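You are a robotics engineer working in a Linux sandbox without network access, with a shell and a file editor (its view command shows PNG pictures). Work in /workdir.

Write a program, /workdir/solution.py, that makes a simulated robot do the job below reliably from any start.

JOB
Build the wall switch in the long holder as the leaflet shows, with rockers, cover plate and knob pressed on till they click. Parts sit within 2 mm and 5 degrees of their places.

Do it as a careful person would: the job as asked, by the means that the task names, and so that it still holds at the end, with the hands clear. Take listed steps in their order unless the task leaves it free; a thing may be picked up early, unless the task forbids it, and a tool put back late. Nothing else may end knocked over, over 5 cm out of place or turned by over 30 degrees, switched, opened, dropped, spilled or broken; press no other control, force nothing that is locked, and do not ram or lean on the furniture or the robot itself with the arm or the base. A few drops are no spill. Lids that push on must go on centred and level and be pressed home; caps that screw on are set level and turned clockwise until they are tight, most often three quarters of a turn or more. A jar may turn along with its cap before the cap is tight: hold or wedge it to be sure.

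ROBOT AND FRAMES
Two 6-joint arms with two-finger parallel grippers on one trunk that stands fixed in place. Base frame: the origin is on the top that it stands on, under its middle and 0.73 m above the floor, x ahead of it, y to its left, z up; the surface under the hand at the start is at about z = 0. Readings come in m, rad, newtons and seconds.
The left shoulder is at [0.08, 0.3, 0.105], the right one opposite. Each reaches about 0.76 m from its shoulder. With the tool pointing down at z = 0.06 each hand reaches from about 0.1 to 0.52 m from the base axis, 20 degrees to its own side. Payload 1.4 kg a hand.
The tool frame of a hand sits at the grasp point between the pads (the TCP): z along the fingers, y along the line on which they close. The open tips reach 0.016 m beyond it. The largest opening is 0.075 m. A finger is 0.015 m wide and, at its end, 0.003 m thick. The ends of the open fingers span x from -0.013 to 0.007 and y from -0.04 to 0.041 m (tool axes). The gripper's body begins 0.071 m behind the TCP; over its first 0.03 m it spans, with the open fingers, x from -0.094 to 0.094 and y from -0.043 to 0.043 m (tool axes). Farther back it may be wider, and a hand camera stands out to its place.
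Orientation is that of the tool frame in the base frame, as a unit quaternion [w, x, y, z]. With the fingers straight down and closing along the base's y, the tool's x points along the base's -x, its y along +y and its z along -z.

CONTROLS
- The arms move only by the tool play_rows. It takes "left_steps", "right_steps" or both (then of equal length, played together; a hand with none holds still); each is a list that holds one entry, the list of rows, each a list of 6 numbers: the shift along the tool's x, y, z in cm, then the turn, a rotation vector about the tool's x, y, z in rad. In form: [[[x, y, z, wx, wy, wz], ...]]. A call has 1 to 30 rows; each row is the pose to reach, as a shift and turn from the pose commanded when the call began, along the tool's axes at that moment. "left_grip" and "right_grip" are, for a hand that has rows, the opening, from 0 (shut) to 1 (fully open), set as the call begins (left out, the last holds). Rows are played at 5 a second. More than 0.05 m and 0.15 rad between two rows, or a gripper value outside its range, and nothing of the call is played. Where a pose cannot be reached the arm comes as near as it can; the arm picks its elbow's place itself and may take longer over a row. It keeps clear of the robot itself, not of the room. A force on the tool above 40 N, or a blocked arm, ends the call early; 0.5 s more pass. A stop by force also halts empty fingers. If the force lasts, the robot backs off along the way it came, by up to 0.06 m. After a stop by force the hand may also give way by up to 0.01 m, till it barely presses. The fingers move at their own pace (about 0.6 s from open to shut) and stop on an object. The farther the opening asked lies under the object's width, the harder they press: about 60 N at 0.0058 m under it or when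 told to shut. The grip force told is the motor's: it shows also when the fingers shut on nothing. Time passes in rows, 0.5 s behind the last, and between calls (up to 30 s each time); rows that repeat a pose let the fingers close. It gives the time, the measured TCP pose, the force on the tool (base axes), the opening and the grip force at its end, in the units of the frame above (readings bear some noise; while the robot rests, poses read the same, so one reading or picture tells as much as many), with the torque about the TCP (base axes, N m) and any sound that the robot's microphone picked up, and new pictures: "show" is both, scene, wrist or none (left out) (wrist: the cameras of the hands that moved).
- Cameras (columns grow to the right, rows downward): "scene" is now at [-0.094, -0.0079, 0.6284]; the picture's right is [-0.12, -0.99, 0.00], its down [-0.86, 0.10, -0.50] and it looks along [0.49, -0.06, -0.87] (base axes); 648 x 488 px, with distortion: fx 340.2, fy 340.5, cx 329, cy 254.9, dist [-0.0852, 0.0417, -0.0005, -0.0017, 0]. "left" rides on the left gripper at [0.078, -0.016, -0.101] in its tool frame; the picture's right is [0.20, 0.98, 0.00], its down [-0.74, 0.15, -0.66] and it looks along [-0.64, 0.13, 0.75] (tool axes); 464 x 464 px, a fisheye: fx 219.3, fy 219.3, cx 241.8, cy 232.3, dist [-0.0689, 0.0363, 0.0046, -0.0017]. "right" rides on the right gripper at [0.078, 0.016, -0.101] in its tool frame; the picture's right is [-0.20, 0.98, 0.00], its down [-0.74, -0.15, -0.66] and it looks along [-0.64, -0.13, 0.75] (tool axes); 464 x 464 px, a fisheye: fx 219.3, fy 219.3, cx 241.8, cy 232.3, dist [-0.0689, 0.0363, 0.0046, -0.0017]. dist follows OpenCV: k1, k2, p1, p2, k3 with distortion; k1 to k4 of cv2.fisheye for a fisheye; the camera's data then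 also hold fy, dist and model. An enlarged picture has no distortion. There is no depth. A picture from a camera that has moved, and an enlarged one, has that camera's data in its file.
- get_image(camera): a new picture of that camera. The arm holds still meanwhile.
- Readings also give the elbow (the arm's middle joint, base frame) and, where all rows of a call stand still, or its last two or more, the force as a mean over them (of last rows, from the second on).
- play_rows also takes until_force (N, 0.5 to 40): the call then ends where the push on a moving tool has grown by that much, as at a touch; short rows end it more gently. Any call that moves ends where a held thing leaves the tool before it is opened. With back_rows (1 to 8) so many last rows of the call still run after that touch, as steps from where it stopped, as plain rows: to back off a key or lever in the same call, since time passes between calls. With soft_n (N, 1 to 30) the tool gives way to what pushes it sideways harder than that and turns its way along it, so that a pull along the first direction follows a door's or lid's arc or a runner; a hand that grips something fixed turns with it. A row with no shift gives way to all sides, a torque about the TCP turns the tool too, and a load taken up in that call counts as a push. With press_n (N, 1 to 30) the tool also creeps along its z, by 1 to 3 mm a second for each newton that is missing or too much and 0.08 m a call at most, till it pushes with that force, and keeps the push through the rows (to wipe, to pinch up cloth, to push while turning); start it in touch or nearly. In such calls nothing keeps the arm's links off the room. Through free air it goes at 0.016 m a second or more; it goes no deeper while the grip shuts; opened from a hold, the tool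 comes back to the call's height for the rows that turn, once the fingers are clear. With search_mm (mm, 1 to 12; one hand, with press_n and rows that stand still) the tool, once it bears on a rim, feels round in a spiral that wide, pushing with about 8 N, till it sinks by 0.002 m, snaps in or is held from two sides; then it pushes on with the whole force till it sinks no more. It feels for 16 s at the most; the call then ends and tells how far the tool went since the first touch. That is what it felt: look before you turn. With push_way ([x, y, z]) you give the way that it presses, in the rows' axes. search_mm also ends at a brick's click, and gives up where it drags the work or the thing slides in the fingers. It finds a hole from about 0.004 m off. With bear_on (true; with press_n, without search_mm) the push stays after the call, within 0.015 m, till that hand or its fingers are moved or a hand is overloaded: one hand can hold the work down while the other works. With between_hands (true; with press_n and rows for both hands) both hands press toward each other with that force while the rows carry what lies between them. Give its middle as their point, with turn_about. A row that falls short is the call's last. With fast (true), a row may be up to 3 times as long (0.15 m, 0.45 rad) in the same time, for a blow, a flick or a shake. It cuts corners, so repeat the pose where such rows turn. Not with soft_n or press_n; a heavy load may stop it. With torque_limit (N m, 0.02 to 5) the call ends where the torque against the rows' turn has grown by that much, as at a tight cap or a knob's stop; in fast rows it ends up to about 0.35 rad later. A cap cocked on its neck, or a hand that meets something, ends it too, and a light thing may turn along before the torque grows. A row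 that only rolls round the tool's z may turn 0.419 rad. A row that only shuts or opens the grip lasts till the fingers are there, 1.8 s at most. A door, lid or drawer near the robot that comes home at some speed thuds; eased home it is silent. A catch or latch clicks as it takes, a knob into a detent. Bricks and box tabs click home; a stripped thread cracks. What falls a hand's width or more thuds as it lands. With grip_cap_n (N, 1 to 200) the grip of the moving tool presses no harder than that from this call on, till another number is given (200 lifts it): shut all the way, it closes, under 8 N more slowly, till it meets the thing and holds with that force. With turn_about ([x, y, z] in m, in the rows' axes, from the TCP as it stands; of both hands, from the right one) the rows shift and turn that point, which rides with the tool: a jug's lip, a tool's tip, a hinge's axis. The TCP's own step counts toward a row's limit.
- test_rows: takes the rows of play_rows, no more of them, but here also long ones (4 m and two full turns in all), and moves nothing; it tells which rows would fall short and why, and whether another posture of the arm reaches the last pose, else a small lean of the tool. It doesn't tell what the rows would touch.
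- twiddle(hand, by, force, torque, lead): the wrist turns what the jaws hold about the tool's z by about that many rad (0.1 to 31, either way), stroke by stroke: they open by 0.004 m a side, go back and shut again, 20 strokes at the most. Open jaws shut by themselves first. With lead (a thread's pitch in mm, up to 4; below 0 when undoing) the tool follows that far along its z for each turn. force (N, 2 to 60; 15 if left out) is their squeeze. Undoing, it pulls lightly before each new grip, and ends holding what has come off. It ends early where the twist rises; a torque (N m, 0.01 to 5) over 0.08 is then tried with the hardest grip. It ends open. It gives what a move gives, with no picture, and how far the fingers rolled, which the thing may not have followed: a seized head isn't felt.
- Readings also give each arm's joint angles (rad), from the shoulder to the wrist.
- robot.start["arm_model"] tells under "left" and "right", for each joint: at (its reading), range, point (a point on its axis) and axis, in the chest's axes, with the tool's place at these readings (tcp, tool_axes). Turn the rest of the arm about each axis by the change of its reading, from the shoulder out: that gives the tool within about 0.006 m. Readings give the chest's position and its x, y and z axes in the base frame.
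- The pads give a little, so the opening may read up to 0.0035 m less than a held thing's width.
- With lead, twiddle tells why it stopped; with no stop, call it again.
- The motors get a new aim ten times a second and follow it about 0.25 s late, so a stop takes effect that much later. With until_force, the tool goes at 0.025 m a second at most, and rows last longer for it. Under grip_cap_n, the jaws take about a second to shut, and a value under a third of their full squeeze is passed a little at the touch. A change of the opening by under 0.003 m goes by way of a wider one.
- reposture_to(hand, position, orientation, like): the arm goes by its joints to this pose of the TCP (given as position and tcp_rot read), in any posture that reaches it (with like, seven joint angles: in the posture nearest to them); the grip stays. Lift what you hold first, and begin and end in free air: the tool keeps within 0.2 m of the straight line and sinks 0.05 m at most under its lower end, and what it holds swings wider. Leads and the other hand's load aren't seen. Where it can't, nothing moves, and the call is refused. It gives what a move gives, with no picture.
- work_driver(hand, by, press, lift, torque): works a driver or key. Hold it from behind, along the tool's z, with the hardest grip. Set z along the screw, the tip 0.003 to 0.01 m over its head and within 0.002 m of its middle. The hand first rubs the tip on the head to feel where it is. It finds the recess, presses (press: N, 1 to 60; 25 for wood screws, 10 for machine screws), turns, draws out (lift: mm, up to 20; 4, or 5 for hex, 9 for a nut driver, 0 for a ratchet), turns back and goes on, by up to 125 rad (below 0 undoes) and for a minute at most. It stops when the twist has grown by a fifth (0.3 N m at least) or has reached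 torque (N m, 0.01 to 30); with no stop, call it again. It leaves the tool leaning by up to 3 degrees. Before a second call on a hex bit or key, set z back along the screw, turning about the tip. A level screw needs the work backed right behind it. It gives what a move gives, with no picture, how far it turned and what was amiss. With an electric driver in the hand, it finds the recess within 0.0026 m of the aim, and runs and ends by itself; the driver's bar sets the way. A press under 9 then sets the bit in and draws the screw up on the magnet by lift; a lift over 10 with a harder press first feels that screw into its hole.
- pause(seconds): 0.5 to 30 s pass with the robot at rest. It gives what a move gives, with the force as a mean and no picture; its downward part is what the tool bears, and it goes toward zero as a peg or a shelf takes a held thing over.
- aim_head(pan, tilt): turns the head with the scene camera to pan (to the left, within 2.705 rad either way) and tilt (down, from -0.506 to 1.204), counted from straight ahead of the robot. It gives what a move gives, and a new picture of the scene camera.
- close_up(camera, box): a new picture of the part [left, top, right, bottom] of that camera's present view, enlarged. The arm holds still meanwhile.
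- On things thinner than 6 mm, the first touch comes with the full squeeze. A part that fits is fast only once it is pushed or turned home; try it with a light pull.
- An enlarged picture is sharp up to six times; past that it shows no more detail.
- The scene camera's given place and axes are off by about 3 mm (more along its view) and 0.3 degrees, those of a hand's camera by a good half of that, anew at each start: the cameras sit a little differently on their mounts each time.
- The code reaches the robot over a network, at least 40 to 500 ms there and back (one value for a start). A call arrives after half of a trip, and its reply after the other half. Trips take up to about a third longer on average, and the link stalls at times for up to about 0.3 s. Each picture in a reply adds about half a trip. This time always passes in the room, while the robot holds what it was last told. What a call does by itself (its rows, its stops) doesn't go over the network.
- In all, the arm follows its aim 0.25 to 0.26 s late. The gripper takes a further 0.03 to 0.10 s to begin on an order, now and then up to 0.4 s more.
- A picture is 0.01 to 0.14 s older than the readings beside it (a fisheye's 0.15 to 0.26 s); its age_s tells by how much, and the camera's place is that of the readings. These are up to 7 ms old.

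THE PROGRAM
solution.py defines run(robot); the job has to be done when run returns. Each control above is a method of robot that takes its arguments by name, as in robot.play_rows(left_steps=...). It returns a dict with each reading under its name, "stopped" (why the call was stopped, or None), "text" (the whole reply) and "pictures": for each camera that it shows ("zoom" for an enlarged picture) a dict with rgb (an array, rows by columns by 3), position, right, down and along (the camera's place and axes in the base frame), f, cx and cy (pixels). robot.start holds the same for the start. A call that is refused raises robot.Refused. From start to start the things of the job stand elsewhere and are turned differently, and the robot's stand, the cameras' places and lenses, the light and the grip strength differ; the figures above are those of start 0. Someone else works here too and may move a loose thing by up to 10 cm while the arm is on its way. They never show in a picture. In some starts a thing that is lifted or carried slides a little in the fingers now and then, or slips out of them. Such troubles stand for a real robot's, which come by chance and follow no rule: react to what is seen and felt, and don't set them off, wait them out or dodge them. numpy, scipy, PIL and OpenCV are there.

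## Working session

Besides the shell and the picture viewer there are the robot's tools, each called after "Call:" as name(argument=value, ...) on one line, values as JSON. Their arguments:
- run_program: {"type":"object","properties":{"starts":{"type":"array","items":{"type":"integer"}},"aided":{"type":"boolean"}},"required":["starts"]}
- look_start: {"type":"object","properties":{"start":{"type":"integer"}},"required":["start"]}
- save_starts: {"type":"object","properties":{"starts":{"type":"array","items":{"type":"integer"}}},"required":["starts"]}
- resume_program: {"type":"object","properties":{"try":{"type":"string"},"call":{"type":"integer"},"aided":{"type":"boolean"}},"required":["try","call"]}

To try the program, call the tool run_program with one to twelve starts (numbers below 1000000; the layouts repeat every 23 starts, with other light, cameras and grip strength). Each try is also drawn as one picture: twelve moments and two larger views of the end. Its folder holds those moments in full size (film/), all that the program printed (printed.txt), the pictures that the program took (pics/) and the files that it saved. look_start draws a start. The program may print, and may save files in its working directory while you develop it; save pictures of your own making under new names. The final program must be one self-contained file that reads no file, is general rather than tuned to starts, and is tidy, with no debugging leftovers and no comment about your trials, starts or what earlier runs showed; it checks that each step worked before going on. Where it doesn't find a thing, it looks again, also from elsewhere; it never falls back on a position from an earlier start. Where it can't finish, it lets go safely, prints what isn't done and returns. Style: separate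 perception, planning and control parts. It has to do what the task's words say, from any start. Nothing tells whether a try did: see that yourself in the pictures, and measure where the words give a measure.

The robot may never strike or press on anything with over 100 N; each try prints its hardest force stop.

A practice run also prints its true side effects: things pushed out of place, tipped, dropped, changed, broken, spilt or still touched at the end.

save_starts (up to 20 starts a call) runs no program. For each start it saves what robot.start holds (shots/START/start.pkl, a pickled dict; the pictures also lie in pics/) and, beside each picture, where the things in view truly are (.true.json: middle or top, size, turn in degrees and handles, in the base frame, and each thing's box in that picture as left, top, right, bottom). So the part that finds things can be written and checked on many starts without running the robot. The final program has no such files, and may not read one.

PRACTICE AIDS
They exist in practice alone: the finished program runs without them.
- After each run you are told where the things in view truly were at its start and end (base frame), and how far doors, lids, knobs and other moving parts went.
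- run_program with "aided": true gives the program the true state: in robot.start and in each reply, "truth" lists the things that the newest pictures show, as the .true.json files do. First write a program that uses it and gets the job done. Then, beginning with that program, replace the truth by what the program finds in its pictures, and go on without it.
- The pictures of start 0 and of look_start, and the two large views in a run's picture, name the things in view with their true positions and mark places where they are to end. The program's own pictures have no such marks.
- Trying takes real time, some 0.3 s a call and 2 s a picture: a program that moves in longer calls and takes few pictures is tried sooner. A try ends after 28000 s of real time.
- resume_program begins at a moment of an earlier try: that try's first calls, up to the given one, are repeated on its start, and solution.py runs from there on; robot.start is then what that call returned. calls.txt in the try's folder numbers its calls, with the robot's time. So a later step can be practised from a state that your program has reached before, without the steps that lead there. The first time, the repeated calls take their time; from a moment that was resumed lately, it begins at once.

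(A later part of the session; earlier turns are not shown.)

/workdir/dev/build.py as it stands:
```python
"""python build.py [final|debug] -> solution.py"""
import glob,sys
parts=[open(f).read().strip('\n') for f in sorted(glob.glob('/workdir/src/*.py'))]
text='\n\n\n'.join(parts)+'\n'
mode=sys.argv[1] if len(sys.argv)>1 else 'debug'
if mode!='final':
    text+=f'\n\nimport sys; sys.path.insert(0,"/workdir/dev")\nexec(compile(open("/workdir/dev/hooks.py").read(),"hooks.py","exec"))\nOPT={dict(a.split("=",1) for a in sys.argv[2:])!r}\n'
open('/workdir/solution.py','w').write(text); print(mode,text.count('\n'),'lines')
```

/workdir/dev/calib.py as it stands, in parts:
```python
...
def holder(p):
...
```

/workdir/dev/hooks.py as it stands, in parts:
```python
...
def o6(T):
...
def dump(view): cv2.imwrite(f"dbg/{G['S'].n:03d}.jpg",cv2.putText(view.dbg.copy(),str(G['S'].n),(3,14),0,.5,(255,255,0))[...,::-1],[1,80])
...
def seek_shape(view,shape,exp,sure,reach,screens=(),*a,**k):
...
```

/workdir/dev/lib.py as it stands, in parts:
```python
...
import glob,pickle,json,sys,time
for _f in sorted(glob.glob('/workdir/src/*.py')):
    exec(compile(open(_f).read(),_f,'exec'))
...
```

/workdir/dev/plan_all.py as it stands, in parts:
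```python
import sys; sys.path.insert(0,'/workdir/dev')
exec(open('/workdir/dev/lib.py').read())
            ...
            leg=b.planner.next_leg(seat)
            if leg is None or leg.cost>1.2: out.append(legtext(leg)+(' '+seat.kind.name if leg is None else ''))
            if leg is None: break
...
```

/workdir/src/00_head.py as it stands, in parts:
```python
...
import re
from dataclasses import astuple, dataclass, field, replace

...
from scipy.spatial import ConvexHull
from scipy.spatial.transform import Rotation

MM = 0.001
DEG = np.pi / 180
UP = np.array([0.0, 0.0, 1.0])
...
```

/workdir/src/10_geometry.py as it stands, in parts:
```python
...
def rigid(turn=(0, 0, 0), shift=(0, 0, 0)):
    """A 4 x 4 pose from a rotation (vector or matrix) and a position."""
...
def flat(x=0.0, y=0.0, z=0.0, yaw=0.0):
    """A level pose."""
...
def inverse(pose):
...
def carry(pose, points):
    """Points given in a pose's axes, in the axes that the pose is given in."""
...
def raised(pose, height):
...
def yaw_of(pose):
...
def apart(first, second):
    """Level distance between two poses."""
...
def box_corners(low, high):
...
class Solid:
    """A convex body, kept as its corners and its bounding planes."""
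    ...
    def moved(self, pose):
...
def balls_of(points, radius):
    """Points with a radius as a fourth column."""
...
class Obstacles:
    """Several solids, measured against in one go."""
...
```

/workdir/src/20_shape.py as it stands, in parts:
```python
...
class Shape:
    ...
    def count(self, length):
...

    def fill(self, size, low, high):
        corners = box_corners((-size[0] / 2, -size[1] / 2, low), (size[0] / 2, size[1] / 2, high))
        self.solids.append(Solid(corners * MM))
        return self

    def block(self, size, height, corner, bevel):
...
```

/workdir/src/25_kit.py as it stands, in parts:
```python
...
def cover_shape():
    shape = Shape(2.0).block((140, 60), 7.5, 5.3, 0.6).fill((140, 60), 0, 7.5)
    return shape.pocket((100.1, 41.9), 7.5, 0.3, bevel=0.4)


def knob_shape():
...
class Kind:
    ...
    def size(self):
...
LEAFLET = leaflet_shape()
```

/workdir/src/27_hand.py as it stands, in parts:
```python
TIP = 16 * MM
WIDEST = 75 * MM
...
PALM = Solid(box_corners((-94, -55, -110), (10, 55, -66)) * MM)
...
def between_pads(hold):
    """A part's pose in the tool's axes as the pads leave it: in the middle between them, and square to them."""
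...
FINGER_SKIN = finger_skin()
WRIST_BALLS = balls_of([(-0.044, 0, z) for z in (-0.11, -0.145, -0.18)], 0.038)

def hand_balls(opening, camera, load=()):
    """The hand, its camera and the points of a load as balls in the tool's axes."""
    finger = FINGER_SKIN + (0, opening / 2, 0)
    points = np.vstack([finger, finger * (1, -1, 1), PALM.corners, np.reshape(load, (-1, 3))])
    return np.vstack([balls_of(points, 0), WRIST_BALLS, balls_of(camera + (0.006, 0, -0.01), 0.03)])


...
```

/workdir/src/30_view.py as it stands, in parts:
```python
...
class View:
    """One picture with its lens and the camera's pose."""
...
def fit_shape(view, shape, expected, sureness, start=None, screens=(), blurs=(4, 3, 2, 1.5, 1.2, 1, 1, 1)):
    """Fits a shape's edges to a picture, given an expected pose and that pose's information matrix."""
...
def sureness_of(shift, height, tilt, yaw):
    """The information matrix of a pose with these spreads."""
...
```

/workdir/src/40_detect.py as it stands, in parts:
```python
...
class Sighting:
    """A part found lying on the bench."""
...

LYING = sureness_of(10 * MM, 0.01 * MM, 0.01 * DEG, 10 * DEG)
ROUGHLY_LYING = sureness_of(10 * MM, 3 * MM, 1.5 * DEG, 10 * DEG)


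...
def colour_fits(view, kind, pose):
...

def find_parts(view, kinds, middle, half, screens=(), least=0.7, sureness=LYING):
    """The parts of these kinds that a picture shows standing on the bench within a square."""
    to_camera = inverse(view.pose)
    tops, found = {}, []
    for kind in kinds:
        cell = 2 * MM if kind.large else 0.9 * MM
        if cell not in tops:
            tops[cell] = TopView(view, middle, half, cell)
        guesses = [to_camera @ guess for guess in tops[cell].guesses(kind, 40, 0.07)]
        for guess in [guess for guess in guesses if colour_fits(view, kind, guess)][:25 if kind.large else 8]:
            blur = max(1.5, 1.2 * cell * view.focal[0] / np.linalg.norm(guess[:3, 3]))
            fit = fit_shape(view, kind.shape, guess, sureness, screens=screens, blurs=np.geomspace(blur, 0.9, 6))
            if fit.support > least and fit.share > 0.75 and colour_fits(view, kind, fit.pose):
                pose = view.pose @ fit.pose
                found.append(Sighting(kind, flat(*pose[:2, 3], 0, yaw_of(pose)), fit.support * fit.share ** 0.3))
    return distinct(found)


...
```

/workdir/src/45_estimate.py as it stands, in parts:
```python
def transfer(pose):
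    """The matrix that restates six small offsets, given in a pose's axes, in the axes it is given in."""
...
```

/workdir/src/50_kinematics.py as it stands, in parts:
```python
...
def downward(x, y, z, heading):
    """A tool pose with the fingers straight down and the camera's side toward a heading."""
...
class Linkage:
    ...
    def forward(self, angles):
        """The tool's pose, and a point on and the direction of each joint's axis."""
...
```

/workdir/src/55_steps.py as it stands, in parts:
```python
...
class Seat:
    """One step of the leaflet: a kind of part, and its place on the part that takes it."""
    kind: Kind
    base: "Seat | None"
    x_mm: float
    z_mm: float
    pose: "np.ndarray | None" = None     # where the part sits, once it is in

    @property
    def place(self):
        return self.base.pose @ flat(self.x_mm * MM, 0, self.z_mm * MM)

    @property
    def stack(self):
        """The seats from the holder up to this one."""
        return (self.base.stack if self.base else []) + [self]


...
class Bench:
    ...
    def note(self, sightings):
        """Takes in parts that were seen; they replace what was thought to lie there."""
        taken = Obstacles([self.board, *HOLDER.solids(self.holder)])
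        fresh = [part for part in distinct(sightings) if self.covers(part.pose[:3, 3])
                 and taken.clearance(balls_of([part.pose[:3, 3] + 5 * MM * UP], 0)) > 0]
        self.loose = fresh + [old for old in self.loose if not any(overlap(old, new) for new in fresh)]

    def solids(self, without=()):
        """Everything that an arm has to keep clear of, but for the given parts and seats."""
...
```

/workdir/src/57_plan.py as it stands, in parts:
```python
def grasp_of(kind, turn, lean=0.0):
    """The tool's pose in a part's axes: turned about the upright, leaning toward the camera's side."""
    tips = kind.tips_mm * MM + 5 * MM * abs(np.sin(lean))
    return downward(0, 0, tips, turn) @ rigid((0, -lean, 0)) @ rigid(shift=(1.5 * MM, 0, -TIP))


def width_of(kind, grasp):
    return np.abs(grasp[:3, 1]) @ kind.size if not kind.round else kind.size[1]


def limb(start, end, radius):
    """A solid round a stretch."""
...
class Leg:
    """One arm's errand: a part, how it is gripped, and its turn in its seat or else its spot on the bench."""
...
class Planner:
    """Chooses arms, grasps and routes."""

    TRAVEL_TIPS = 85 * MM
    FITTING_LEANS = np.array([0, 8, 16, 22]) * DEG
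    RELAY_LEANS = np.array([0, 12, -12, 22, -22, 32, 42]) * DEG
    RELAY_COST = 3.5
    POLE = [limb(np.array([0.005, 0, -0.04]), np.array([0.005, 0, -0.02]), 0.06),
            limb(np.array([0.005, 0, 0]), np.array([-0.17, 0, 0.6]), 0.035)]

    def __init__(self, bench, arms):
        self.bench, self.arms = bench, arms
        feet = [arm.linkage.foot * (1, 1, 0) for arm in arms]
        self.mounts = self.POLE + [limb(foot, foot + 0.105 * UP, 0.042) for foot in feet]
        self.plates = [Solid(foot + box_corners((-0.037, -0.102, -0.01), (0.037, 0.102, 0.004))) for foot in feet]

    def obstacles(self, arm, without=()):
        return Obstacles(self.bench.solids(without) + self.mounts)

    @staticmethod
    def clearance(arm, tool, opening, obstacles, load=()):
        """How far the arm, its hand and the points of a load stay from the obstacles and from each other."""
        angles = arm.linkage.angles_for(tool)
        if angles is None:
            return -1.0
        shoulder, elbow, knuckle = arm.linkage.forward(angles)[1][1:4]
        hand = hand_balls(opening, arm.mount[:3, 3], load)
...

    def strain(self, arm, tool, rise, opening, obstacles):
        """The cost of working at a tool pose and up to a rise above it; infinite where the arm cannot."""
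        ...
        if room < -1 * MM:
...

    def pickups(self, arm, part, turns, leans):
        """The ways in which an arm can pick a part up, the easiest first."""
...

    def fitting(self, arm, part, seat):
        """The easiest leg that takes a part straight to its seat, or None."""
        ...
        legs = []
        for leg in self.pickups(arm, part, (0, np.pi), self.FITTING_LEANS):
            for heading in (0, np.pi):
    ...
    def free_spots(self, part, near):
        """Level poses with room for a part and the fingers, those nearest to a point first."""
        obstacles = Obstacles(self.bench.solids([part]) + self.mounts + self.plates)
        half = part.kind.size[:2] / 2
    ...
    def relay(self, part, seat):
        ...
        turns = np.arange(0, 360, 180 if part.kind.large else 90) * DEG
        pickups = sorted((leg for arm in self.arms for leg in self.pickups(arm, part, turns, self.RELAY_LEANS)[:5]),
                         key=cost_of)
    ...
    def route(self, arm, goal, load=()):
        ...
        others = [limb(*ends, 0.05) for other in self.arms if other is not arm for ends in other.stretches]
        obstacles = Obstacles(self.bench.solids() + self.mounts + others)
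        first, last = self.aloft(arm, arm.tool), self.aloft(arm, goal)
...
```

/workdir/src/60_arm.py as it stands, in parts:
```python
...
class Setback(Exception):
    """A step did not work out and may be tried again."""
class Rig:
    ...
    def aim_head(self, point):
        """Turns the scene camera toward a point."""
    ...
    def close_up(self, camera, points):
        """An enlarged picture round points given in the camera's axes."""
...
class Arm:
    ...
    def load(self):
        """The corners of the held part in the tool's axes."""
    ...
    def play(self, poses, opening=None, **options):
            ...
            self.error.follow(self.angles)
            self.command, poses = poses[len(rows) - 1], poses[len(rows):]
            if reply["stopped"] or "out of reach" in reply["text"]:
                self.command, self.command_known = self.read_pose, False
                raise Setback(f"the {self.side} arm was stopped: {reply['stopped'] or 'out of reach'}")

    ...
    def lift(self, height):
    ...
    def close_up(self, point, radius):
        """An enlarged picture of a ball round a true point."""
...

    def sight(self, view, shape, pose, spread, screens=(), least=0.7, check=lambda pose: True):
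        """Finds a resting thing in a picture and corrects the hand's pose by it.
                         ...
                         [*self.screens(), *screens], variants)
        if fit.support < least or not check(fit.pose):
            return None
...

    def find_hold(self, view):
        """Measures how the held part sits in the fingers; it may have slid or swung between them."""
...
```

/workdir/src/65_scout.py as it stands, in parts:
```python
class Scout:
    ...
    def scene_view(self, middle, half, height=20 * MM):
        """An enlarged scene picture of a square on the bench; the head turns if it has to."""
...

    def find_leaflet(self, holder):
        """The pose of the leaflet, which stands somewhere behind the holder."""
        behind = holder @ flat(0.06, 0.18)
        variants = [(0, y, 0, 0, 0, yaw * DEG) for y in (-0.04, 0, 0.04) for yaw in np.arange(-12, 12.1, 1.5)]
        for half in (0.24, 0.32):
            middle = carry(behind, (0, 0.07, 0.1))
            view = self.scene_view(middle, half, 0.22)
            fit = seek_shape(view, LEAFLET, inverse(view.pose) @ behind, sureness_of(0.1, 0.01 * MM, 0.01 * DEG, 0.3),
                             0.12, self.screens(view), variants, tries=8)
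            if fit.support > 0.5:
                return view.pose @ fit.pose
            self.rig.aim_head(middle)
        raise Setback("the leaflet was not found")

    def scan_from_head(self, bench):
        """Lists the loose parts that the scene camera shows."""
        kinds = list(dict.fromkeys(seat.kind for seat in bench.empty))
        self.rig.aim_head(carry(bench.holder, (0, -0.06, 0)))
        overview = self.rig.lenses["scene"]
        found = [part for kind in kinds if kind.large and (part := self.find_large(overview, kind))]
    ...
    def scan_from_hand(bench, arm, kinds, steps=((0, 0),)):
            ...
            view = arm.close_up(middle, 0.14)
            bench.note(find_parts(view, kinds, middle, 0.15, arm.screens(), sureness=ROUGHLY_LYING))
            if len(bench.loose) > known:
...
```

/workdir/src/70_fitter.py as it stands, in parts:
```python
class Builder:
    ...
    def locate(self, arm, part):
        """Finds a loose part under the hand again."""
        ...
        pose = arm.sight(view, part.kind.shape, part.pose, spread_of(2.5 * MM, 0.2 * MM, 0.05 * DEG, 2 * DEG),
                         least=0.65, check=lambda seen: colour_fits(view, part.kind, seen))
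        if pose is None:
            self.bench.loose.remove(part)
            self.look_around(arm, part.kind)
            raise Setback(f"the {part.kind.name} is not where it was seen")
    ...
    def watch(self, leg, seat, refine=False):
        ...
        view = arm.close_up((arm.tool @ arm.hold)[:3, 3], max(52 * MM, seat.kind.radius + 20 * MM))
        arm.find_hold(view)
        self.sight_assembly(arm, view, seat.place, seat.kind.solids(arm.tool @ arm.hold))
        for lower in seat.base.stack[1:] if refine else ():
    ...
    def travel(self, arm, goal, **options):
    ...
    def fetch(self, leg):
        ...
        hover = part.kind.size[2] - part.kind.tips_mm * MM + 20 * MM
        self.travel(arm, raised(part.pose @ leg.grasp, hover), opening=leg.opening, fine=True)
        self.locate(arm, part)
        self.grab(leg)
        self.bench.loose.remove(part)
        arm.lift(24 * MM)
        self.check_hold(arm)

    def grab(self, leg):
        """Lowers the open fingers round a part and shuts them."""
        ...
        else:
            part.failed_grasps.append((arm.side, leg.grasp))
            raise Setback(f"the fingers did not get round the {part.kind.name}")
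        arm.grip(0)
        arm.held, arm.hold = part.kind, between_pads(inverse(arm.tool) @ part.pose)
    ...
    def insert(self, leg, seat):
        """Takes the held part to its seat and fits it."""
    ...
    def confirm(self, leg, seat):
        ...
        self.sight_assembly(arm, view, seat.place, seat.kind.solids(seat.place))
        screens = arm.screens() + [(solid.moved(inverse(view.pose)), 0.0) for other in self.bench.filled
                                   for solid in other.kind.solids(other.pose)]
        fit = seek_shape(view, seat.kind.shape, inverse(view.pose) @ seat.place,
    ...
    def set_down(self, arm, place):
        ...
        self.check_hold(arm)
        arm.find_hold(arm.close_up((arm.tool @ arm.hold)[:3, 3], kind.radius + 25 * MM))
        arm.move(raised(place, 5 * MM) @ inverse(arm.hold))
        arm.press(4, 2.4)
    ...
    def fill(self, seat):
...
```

```bash
cd /workdir && cat > dev/ed.py <<'E'
import glob
def sub(old,new,count=1):
    """replace text in whichever src file has it"""
    hits=[f for f in sorted(glob.glob('/workdir/src/*.py')) if old in open(f).read()]
    assert len(hits)==1,(len(hits),old[:70])
    t=open(hits[0]).read(); assert t.count(old)==count,(t.count(old),old[:70]); open(hits[0],'w').write(t.replace(old,new))
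def between(start,end,new):
    """replace from start up to (not including) end"""
    hits=[f for f in sorted(glob.glob('/workdir/src/*.py')) if start in open(f).read()]
    assert len(hits)==1,(len(hits),start)
    t=open(hits[0]).read(); assert t.count(start)==1,start; i=t.index(start); j=t.index(end,i+1) if end else len(t)
    open(hits[0],'w').write(t[:i]+new+t[j:])
E
git init -q . 2>/dev/null; printf 'runs\nshots\npics\nstart0\n*.png\n__pycache__\n' > .gitignore; git add -A >/dev/null; git -c user.name=me -c user.email=me@x commit -qm first; python - <<'E'
import sys; sys.path.insert(0,'/workdir/dev')
from ed import *
# hand model
sub('''WRIST_BALLS = balls_of''','''PALM_SKIN = np.array(list(itertools.product(np.linspace(-94, 10, 5), np.linspace(-50, 50, 5), (-66, -88, -110)))) * MM
WRIST_BALLS = balls_of''')
sub("finger * (1, -1, 1), PALM.corners,","finger * (1, -1, 1), PALM_SKIN,")
sub("balls_of(camera + (0.006, 0, -0.01), 0.03)","balls_of(camera + (0, 0, -0.014), 0.027)")
# detection prior
sub('''LYING = sureness_of(10 * MM, 0.01 * MM, 0.01 * DEG, 10 * DEG)
ROUGHLY_LYING = sureness_of(10 * MM, 3 * MM, 1.5 * DEG, 10 * DEG)
''','''LYING = sureness_of(10 * MM, 2 * MM, 0.5 * DEG, 10 * DEG)


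def grounded(view, seen):
    """The level pose on the bench that lies on the line of sight to a pose in the camera's axes."""
    pose, eye = view.pose @ seen, view.pose[:3, 3]
    return flat(*(eye + (pose[:3, 3] - eye) * eye[2] / (eye[2] - pose[2, 3])), yaw_of(pose))
''')
sub("least=0.7, sureness=LYING):","least=0.7):")
sub("guess, sureness, screens=screens","guess, LYING, screens=screens")
sub('''                pose = view.pose @ fit.pose
                found.append(Sighting(kind, flat(*pose[:2, 3], 0, yaw_of(pose)), fit.support * fit.share ** 0.3))''','''                found.append(Sighting(kind, grounded(view, fit.pose), fit.support * fit.share ** 0.3))''')
sub("arm.screens(), sureness=ROUGHLY_LYING))","arm.screens()))")
between("    def find_leaflet(","    def scan_from_head",'''    def find_leaflet(self, holder):
        """The pose of the leaflet, which stands somewhere behind the holder."""
        behind = holder @ flat(0.02, 0.18)
        middle = carry(behind, (0, 0.07, 0.1))
        sureness = sureness_of(0.1, 1 * MM, 0.2 * DEG, 0.3)
        variants = [(0, y, 0, 0, 0, yaw * DEG) for y in (-0.04, 0, 0.04) for yaw in np.arange(-12, 12.1, 1.5)]
        for half in (0.28, 0.36):
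            view = self.scene_view(middle, half, 0.22)
            screens = self.screens(view)
            rough = seek_shape(view, LEAFLET, inverse(view.pose) @ behind, sureness, 0.12, screens, variants, tries=8)
            columns = [seek_shape(view, LEAFLET, rough.pose @ flat(0.134 * column), sureness, 0.015, screens)
                       for column in (-1, 0, 1)]
            fit = max(columns, key=lambda fit: fit.support * fit.share)
            if fit.support > 0.5:
                return grounded(view, fit.pose)
            self.rig.aim_head(middle)
        raise Setback("the leaflet was not found")

''')
# planner
between("def grasp_of(","def width_of",'''def grasp_of(kind, turn, lean=0.0, cant=0.0):
    """The tool's pose in a part's axes: turned about the upright, leaning toward the camera's side, canted aside."""
    tips = kind.tips_mm * MM + 5 * MM * abs(np.sin(lean))
    return downward(0, 0, tips, turn) @ rigid((cant, 0, 0)) @ rigid((0, -lean, 0)) @ rigid(shift=(1.5 * MM, 0, -TIP))


''')
sub('''    return np.abs(grasp[:3, 1]) @ kind.size if not kind.round else kind.size[1]''','''    return kind.size[np.argmax(np.abs(grasp[:3, 1]))]''')
sub('''    FITTING_LEANS = np.array([0, 8, 16, 22]) * DEG
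    RELAY_LEANS = np.array([0, 12, -12, 22, -22, 32, 42]) * DEG
''','''    FITTING_TILTS = np.array([(lean, 0) for lean in (0, 8, 16, 22)]) * DEG
    RELAY_TILTS = np.array(list(itertools.product((0, 12, -12, 22, -22, 32, 42), (0, 7, -7, 13, -13)))) * DEG
''')
between("        shoulder, elbow, knuckle = arm.linkage.forward(angles)[1][1:4]","    def strain",'''        foot, shoulder, elbow, knuckle = arm.linkage.forward(angles)[1][:4]
        hand = hand_balls(opening, arm.mount[:3, 3], load)
        hand[:, :3] = carry(tool, hand[:, :3])
        trunk = np.vstack([np.linspace(foot * (1, 1, 0), shoulder, 4), np.linspace(shoulder, elbow, 8)])
        own = (cdist(hand[:, :3], trunk).min(axis=1) - hand[:, 3]).min() - 0.053
        return min(own, obstacles.clearance(np.vstack([hand, balls_of(np.linspace(elbow, knuckle, 5), 0.05)])))

''')
sub("from scipy.spatial.transform","from scipy.spatial.distance import cdist\nfrom scipy.spatial.transform")
between("    def pickups(","    def fitting",'''    def pickups(self, arm, part, turns, tilts):
        """The ways in which an arm can pick a part up, the easiest first."""
        obstacles = self.obstacles(arm, [part])
        legs = []
        for turn, (lean, cant) in itertools.product(np.arange(12) * 30 * DEG if part.kind.round else turns, tilts):
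            grasp = grasp_of(part.kind, turn, lean, cant)
            cost = abs(lean) / (20 * DEG) + (lean / (18 * DEG)) ** 2 + abs(cant) / (5 * DEG)
            cost += 6 * sum(side == arm.side and np.allclose(grasp, tried, atol=0.2)
                            for side, tried in part.failed_grasps)
            options = []
            for gap, extra in ((8 * MM, 0.0), (4.5 * MM, 1.0)):
                opening = min(WIDEST, width_of(part.kind, grasp) + 2 * gap)
                scrapes = carry(grasp, [(0, side * opening / 2, TIP) for side in (-1, 1)])[:, 2].min() < 0.9 * MM
                strain = np.inf if scrapes else self.strain(arm, part.pose @ grasp, 40 * MM, opening, obstacles)
                options.append(Leg(arm, part, grasp, opening, cost + extra + strain))
            legs.append(min(options, key=cost_of))
        return sorted((leg for leg in legs if leg.cost < np.inf), key=cost_of)

''')
sub("self.FITTING_LEANS","self.FITTING_TILTS"); sub("self.RELAY_LEANS","self.RELAY_TILTS")
sub('''        self.mounts = self.POLE + [limb(foot, foot + 0.105 * UP, 0.042) for foot in feet]
''','''        self.feet = {arm: limb(foot, foot + 0.105 * UP, 0.05) for arm, foot in zip(arms, feet)}
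''')
sub('''    def obstacles(self, arm, without=()):
        return Obstacles(self.bench.solids(without) + self.mounts)
''','''    def obstacles(self, arm, without=(), also=()):
        feet = [foot for other, foot in self.feet.items() if other is not arm]
        return Obstacles([*self.bench.solids(without), *self.POLE, *feet, *also])
''')
sub("Obstacles(self.bench.solids([part]) + self.mounts + self.plates)","self.obstacles(None, [part], self.plates)")
sub("Obstacles(self.bench.solids() + self.mounts + others)","self.obstacles(arm, also=others)")
sub('''        self.loose = fresh + [old''','''        for old, new in itertools.product(self.loose, fresh):
            if old.kind is new.kind and apart(old.pose, new.pose) < 10 * MM:
                new.failed_grasps = old.failed_grasps
        self.loose = fresh + [old''')
# arm
sub('''            self.command, poses = poses[len(rows) - 1], poses[len(rows):]
            if reply["stopped"] or "out of reach" in reply["text"]:
''','''            self.command, poses = poses[len(rows) - 1], poses[len(rows):]
            short = "out of reach" in reply["text"] and np.linalg.norm((self.command - self.read_pose)[:3, 3]) > 15 * MM
            if reply["stopped"] or short:
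''')
sub(", least=0.7, check=lambda pose: True):",", least=0.7):")
sub("if fit.support < least or not check(fit.pose):","if fit.support < least:")
sub(''',
                         least=0.65, check=lambda seen: colour_fits(view, part.kind, seen))''',''')''')
between("    def find_hold(",None,'''    def find_hold(self, view, hiding=()):
        """Measures how the held part sits in the fingers; it may have slid or swung between them."""
        squared = between_pads(self.hold)
        expected = inverse(self.mount) @ squared
        to_part = transfer(inverse(squared) @ rigid(shift=(0, 0, TIP - 4 * MM)))
        firm, loose = (np.linalg.inv(to_part @ np.diag(np.square(spreads)) @ to_part.T) for spreads in (
            (0.25 * MM, 0.3 * MM, 0.25 * MM, 0.5 * DEG, 0.5 * DEG, 0.5 * DEG),
            (3 * MM, 0.4 * MM, 3 * MM, 0.8 * DEG, 6 * DEG, 0.6 * DEG)))
        screens = self.screens(0.3 * MM) + [(solid.moved(inverse(self.camera)), 0.0) for solid in hiding]
        best = fit_shape(view, self.held.shape, expected, firm, screens=screens, blurs=(2.5, 2, 1.5, 1, 1, 1))
        for swings in ((0,), (-4, 4, -8, 8, -13, 13, -19, 19)):
            variants = [to_part @ (0, 0, 0, 0, swing * DEG, 0) for swing in swings]
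            fit = seek_shape(view, self.held.shape, expected, loose, 7 * MM, screens, variants)
            best = fit if fit.support > best.support + 0.04 else best
            if best.support > 0.8:
                break
        if best.support < 0.62:
            raise Setback(f"the {self.held.name} cannot be made out in the fingers")
        self.hold = self.mount @ best.pose
''')
sub('''        arm.find_hold(view)
''','''        arm.find_hold(view, self.bench.assembly)
''')
sub('''    @property
    def missing(self):''','''    @property
    def assembly(self):
        """The solids of the holder and of the parts in it."""
        return [solid for seat in self.filled for solid in seat.kind.solids(seat.pose)]

    @property
    def missing(self):''')
sub('''[(solid.moved(inverse(view.pose)), 0.0) for other in self.bench.filled
                                   for solid in other.kind.solids(other.pose)]''','''[(solid.moved(inverse(view.pose)), 0.0) for solid in self.bench.assembly]''')
sub('''        arm.find_hold(arm.close_up((arm.tool @ arm.hold)[:3, 3], kind.radius + 25 * MM))
''','''        with suppress(Setback):
            arm.find_hold(arm.close_up((arm.tool @ arm.hold)[:3, 3], kind.radius + 25 * MM))
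''')
sub("from dataclasses","from contextlib import suppress\nfrom dataclasses")
between("        self.travel(arm, raised(part.pose @ leg.grasp, hover)","        self.bench.loose.remove(part)\n        arm.lift(24",'''        try:
            self.travel(arm, raised(part.pose @ leg.grasp, hover), opening=leg.opening, fine=True)
            self.locate(arm, part)
            self.grab(leg)
        except Setback:
            part.failed_grasps.append((arm.side, leg.grasp))
            raise
''')
sub('''        else:
            part.failed_grasps.append((arm.side, leg.grasp))
''','''        else:
''')
# cover as a ring
sub('''    def fill(self, size, low, high):
        corners = box_corners((-size[0] / 2, -size[1] / 2, low), (size[0] / 2, size[1] / 2, high))
        self.solids.append(Solid(corners * MM))''','''    def fill(self, size, low, high, middle=(0, 0)):
        corners = box_corners((-size[0] / 2, -size[1] / 2, low), (size[0] / 2, size[1] / 2, high))
        self.solids.append(Solid((corners + (*middle, 0)) * MM))''')
sub('''.block((140, 60), 7.5, 5.3, 0.6).fill((140, 60), 0, 7.5)
''','''.block((140, 60), 7.5, 5.3, 0.6)
    for side in (-1, 1):
        shape.fill((140, 9), 0, 8, (0, side * 25.5)).fill((20, 42), 0, 8, (side * 60, 0))
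''')
E
grep -n "find_hold\|sight" dev/hooks.py | cut -c1-80; python - <<'E'
import sys; sys.path.insert(0,'/workdir/dev')
exec(open('/workdir/dev/lib.py').read())
L=pickle.load(open('/workdir/dev/layouts.pkl','rb'))
for s in L:
    v=View(pickle.load(open(f'/workdir/shots/{s}/start.pkl','rb'))['pictures']['scene']); su=sureness_of(0.1, 1 * MM, 0.2 * DEG, 0.3)
    F=[seek_shape(v,LEAFLET,inverse(v.pose)@L[s]['leaf']@flat(0.134*c),su,0.03) for c in (-1,0,1)]
    f=max(F,key=lambda f:f.support*f.share); L[s]['leaf']=grounded(v,f.pose)
    print(s,[round(f.support,2) for f in F],o6(inverse(L[s]['holder'])@L[s]['leaf'])[[0,1,5]].round(),end='; ')
pickle.dump(L,open('/workdir/dev/layouts.pkl','wb'))
E
cat > dev/pa.sh <<'E'
cd /workdir; (OMP_NUM_THREADS=1 python dev/plan_all.py $(seq 0 11) > /tmp/a.txt &  OMP_NUM_THREADS=1 python dev/plan_all.py $(seq 12 22) > /tmp/b.txt; wait); echo; cat /tmp/a.txt /tmp/b.txt
E
sed -i 's/leg.cost>1.2/leg.cost>1.7/' dev/plan_all.py; bash dev/pa.sh
```

```text
88:hook(Scout,'find_holder',lambda s,r:log('holder',o6(r)[[0,1,5]]))
0 [0.39, 0.61, 0.52] [ 75. 207.  -2.]; 1 [0.49, 0.73, 0.39] [ 16. 191.   7.]; 2 [0.64, 0.44, 0.35] [-15. 196.  -4.]; 3 [0.46, 0.63, 0.54] [ 58. 178.   3.]; 4 [0.59, 0.44, 0.35] [-114.  181.    1.]; 5 [0.6, 0.48, 0.35] [-50. 209.  -2.]; 6 [0.5, 0.67, 0.42] [ 66. 172.   3.]; 7 [0.47, 0.74, 0.55] [ 75. 208.   2.]; 8 [0.74, 0.53, 0.39] [-93. 191.   2.]; 9 [0.66, 0.46, 0.39] [-18. 205.  -1.]; 10 [0.61, 0.51, 0.35] [-32. 202.   2.]; 11 [0.42, 0.61, 0.43] [ 72. 198.  -3.]; 12 [0.42, 0.74, 0.51] [ 72. 184.   6.]; 13 [0.64, 0.42, 0.33] [-111.  150.   -3.]; 14 [0.69, 0.49, 0.41] [-59. 188.   3.]; 15 [0.39, 0.61, 0.41] [ 20. 180.  -0.]; 16 [0.43, 0.69, 0.42] [ 53. 173.   0.]; 17 [0.45, 0.68, 0.53] [ 35. 186.   3.]; 18 [0.45, 0.64,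 0.5] [ 27. 184.   2.]; 19 [0.57, 0.36, 0.3] [-80. 195.   6.]; 20 [0.48, 0.73, 0.47] [ 84. 187.   2.]; 21 [0.47, 0.69, 0.5] [ 26. 156.   5.]; 22 [0.6, 0.41, 0.33] [-23. 177.   2.]; 
0 6s r h body@148,-259 t180 ln-0 o56 c7.0 RELAY[220.   0.  30.] | r rocker@211,-345 t90 ln-0 o39 c3.5 RELAY[220.   0. 180.]
1 7s l  frame@176,229 t180 ln-12 o70 c5.4 RELAY[120. -80.  30.] | r rocker@198,-199 t90 ln-0 o39 c3.5 RELAY[220.   0. 180.]
2 7s r module@544,-181 t180 ln-0 o56 c4.9 RELAY[260.  20.   0.] | r slider@169,-280 t1 ln-12 o44 c7.5 RELAY[260.  20. 180.] | r rocker@614,-282 t90 ln32 o39 c8.3 RELAY[280.  20.  60.]
3 1s 
4 1s 
5 5s r module@432,-145 t180 ln22 o56 c3.0 | l slider@153,270 t-90 ln-22 o29 c6.1 RELAY[220.   0.  90.] | r rocker@369,-195 t0 ln-0 o56 c3.5 RELAY[220.   0. 180.]
6 3s l  frame@214,241 t0 ln-12 o70 c4.5 RELAY[180. -20.  60.]
7 1s 
8 1s 
9 2s l slider@393,-82 t180 ln22 o44 c2.6 | r slider@432,-246 t180 ln22 o44 c2.6 | l  plate@168,176 t0 ln-0 o75 c2.1
10 3s r module@72,-441 t90 ln-0 o38 c3.5 RELAY[220.   0. 180.] | r rocker@550,-419 t-0 ln16 o56 c1.8
11 2s 
12 6s l  frame@9,-191 t-0 ln22 o70 c2.6 | r h body@605,-208 t85 ln21 o38 c10.7 RELAY[300. -40. 120.] | r module@144,-254 t90 ln-22 o38 c6.1 RELAY[300. -60.  60.] | r slider@128,-72 t-0 ln8 o44 c1.8
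13 2s r rocker@319,-270 t180 ln22 o56 c2.6
14 2s 
15 3s l  frame@187,405 t180 ln-12 o70 c4.5 RELAY[ 140.   20. -120.] | r module@452,-105 t180 ln22 o56 c3.1
16 8s r h body@380,-181 t0 ln-0 o56 c3.5 RELAY[220.   0. 180.] | l h body@142,220 t179 ln-12 o56 c5.9 RELAY[220.   0.   0.] | l rocker@270,-186 t-0 ln22 o56 c3.1
17 2s l h body@302,-154 t180 ln22 o56 c2.6 | r h body@432,-152 t180 ln22 o56 c2.6 | r slider@409,-207 t180 ln22 o44 c2.6
18 1s r h body@207,-315 t180 ln-0 o56 c3.2
19 5s r h body@567,-103 t3 ln22 o56 c8.0 RELAY[220.   0. 180.] | r slider@327,-177 t0 ln-0 o44 c3.5 RELAY[220.   0. 180.]
20 3s r rocker@149,-211 t-90 ln-0 o39 c3.6 RELAY[240. -20.  60.]
21 3s NONE contact slider | r rocker@160,-217 t90 ln-0 o39 c3.5 RELAY[220.   0. 180.]
22 5s r h body@527,-75 t-93 ln12 o38 c7.7 RELAY[240. -20. -30.] | r rocker@292,-201 t0 ln-0 o56 c3.5 RELAY[240.   0. 180.]bash: git: command not found
bash: git: command not found
```

```bash
cd /workdir && rm -f .gitignore && mkdir -p snap && cp -r src snap/s1 && python dev/build.py debug
```

```text
debug 1827 lines
```

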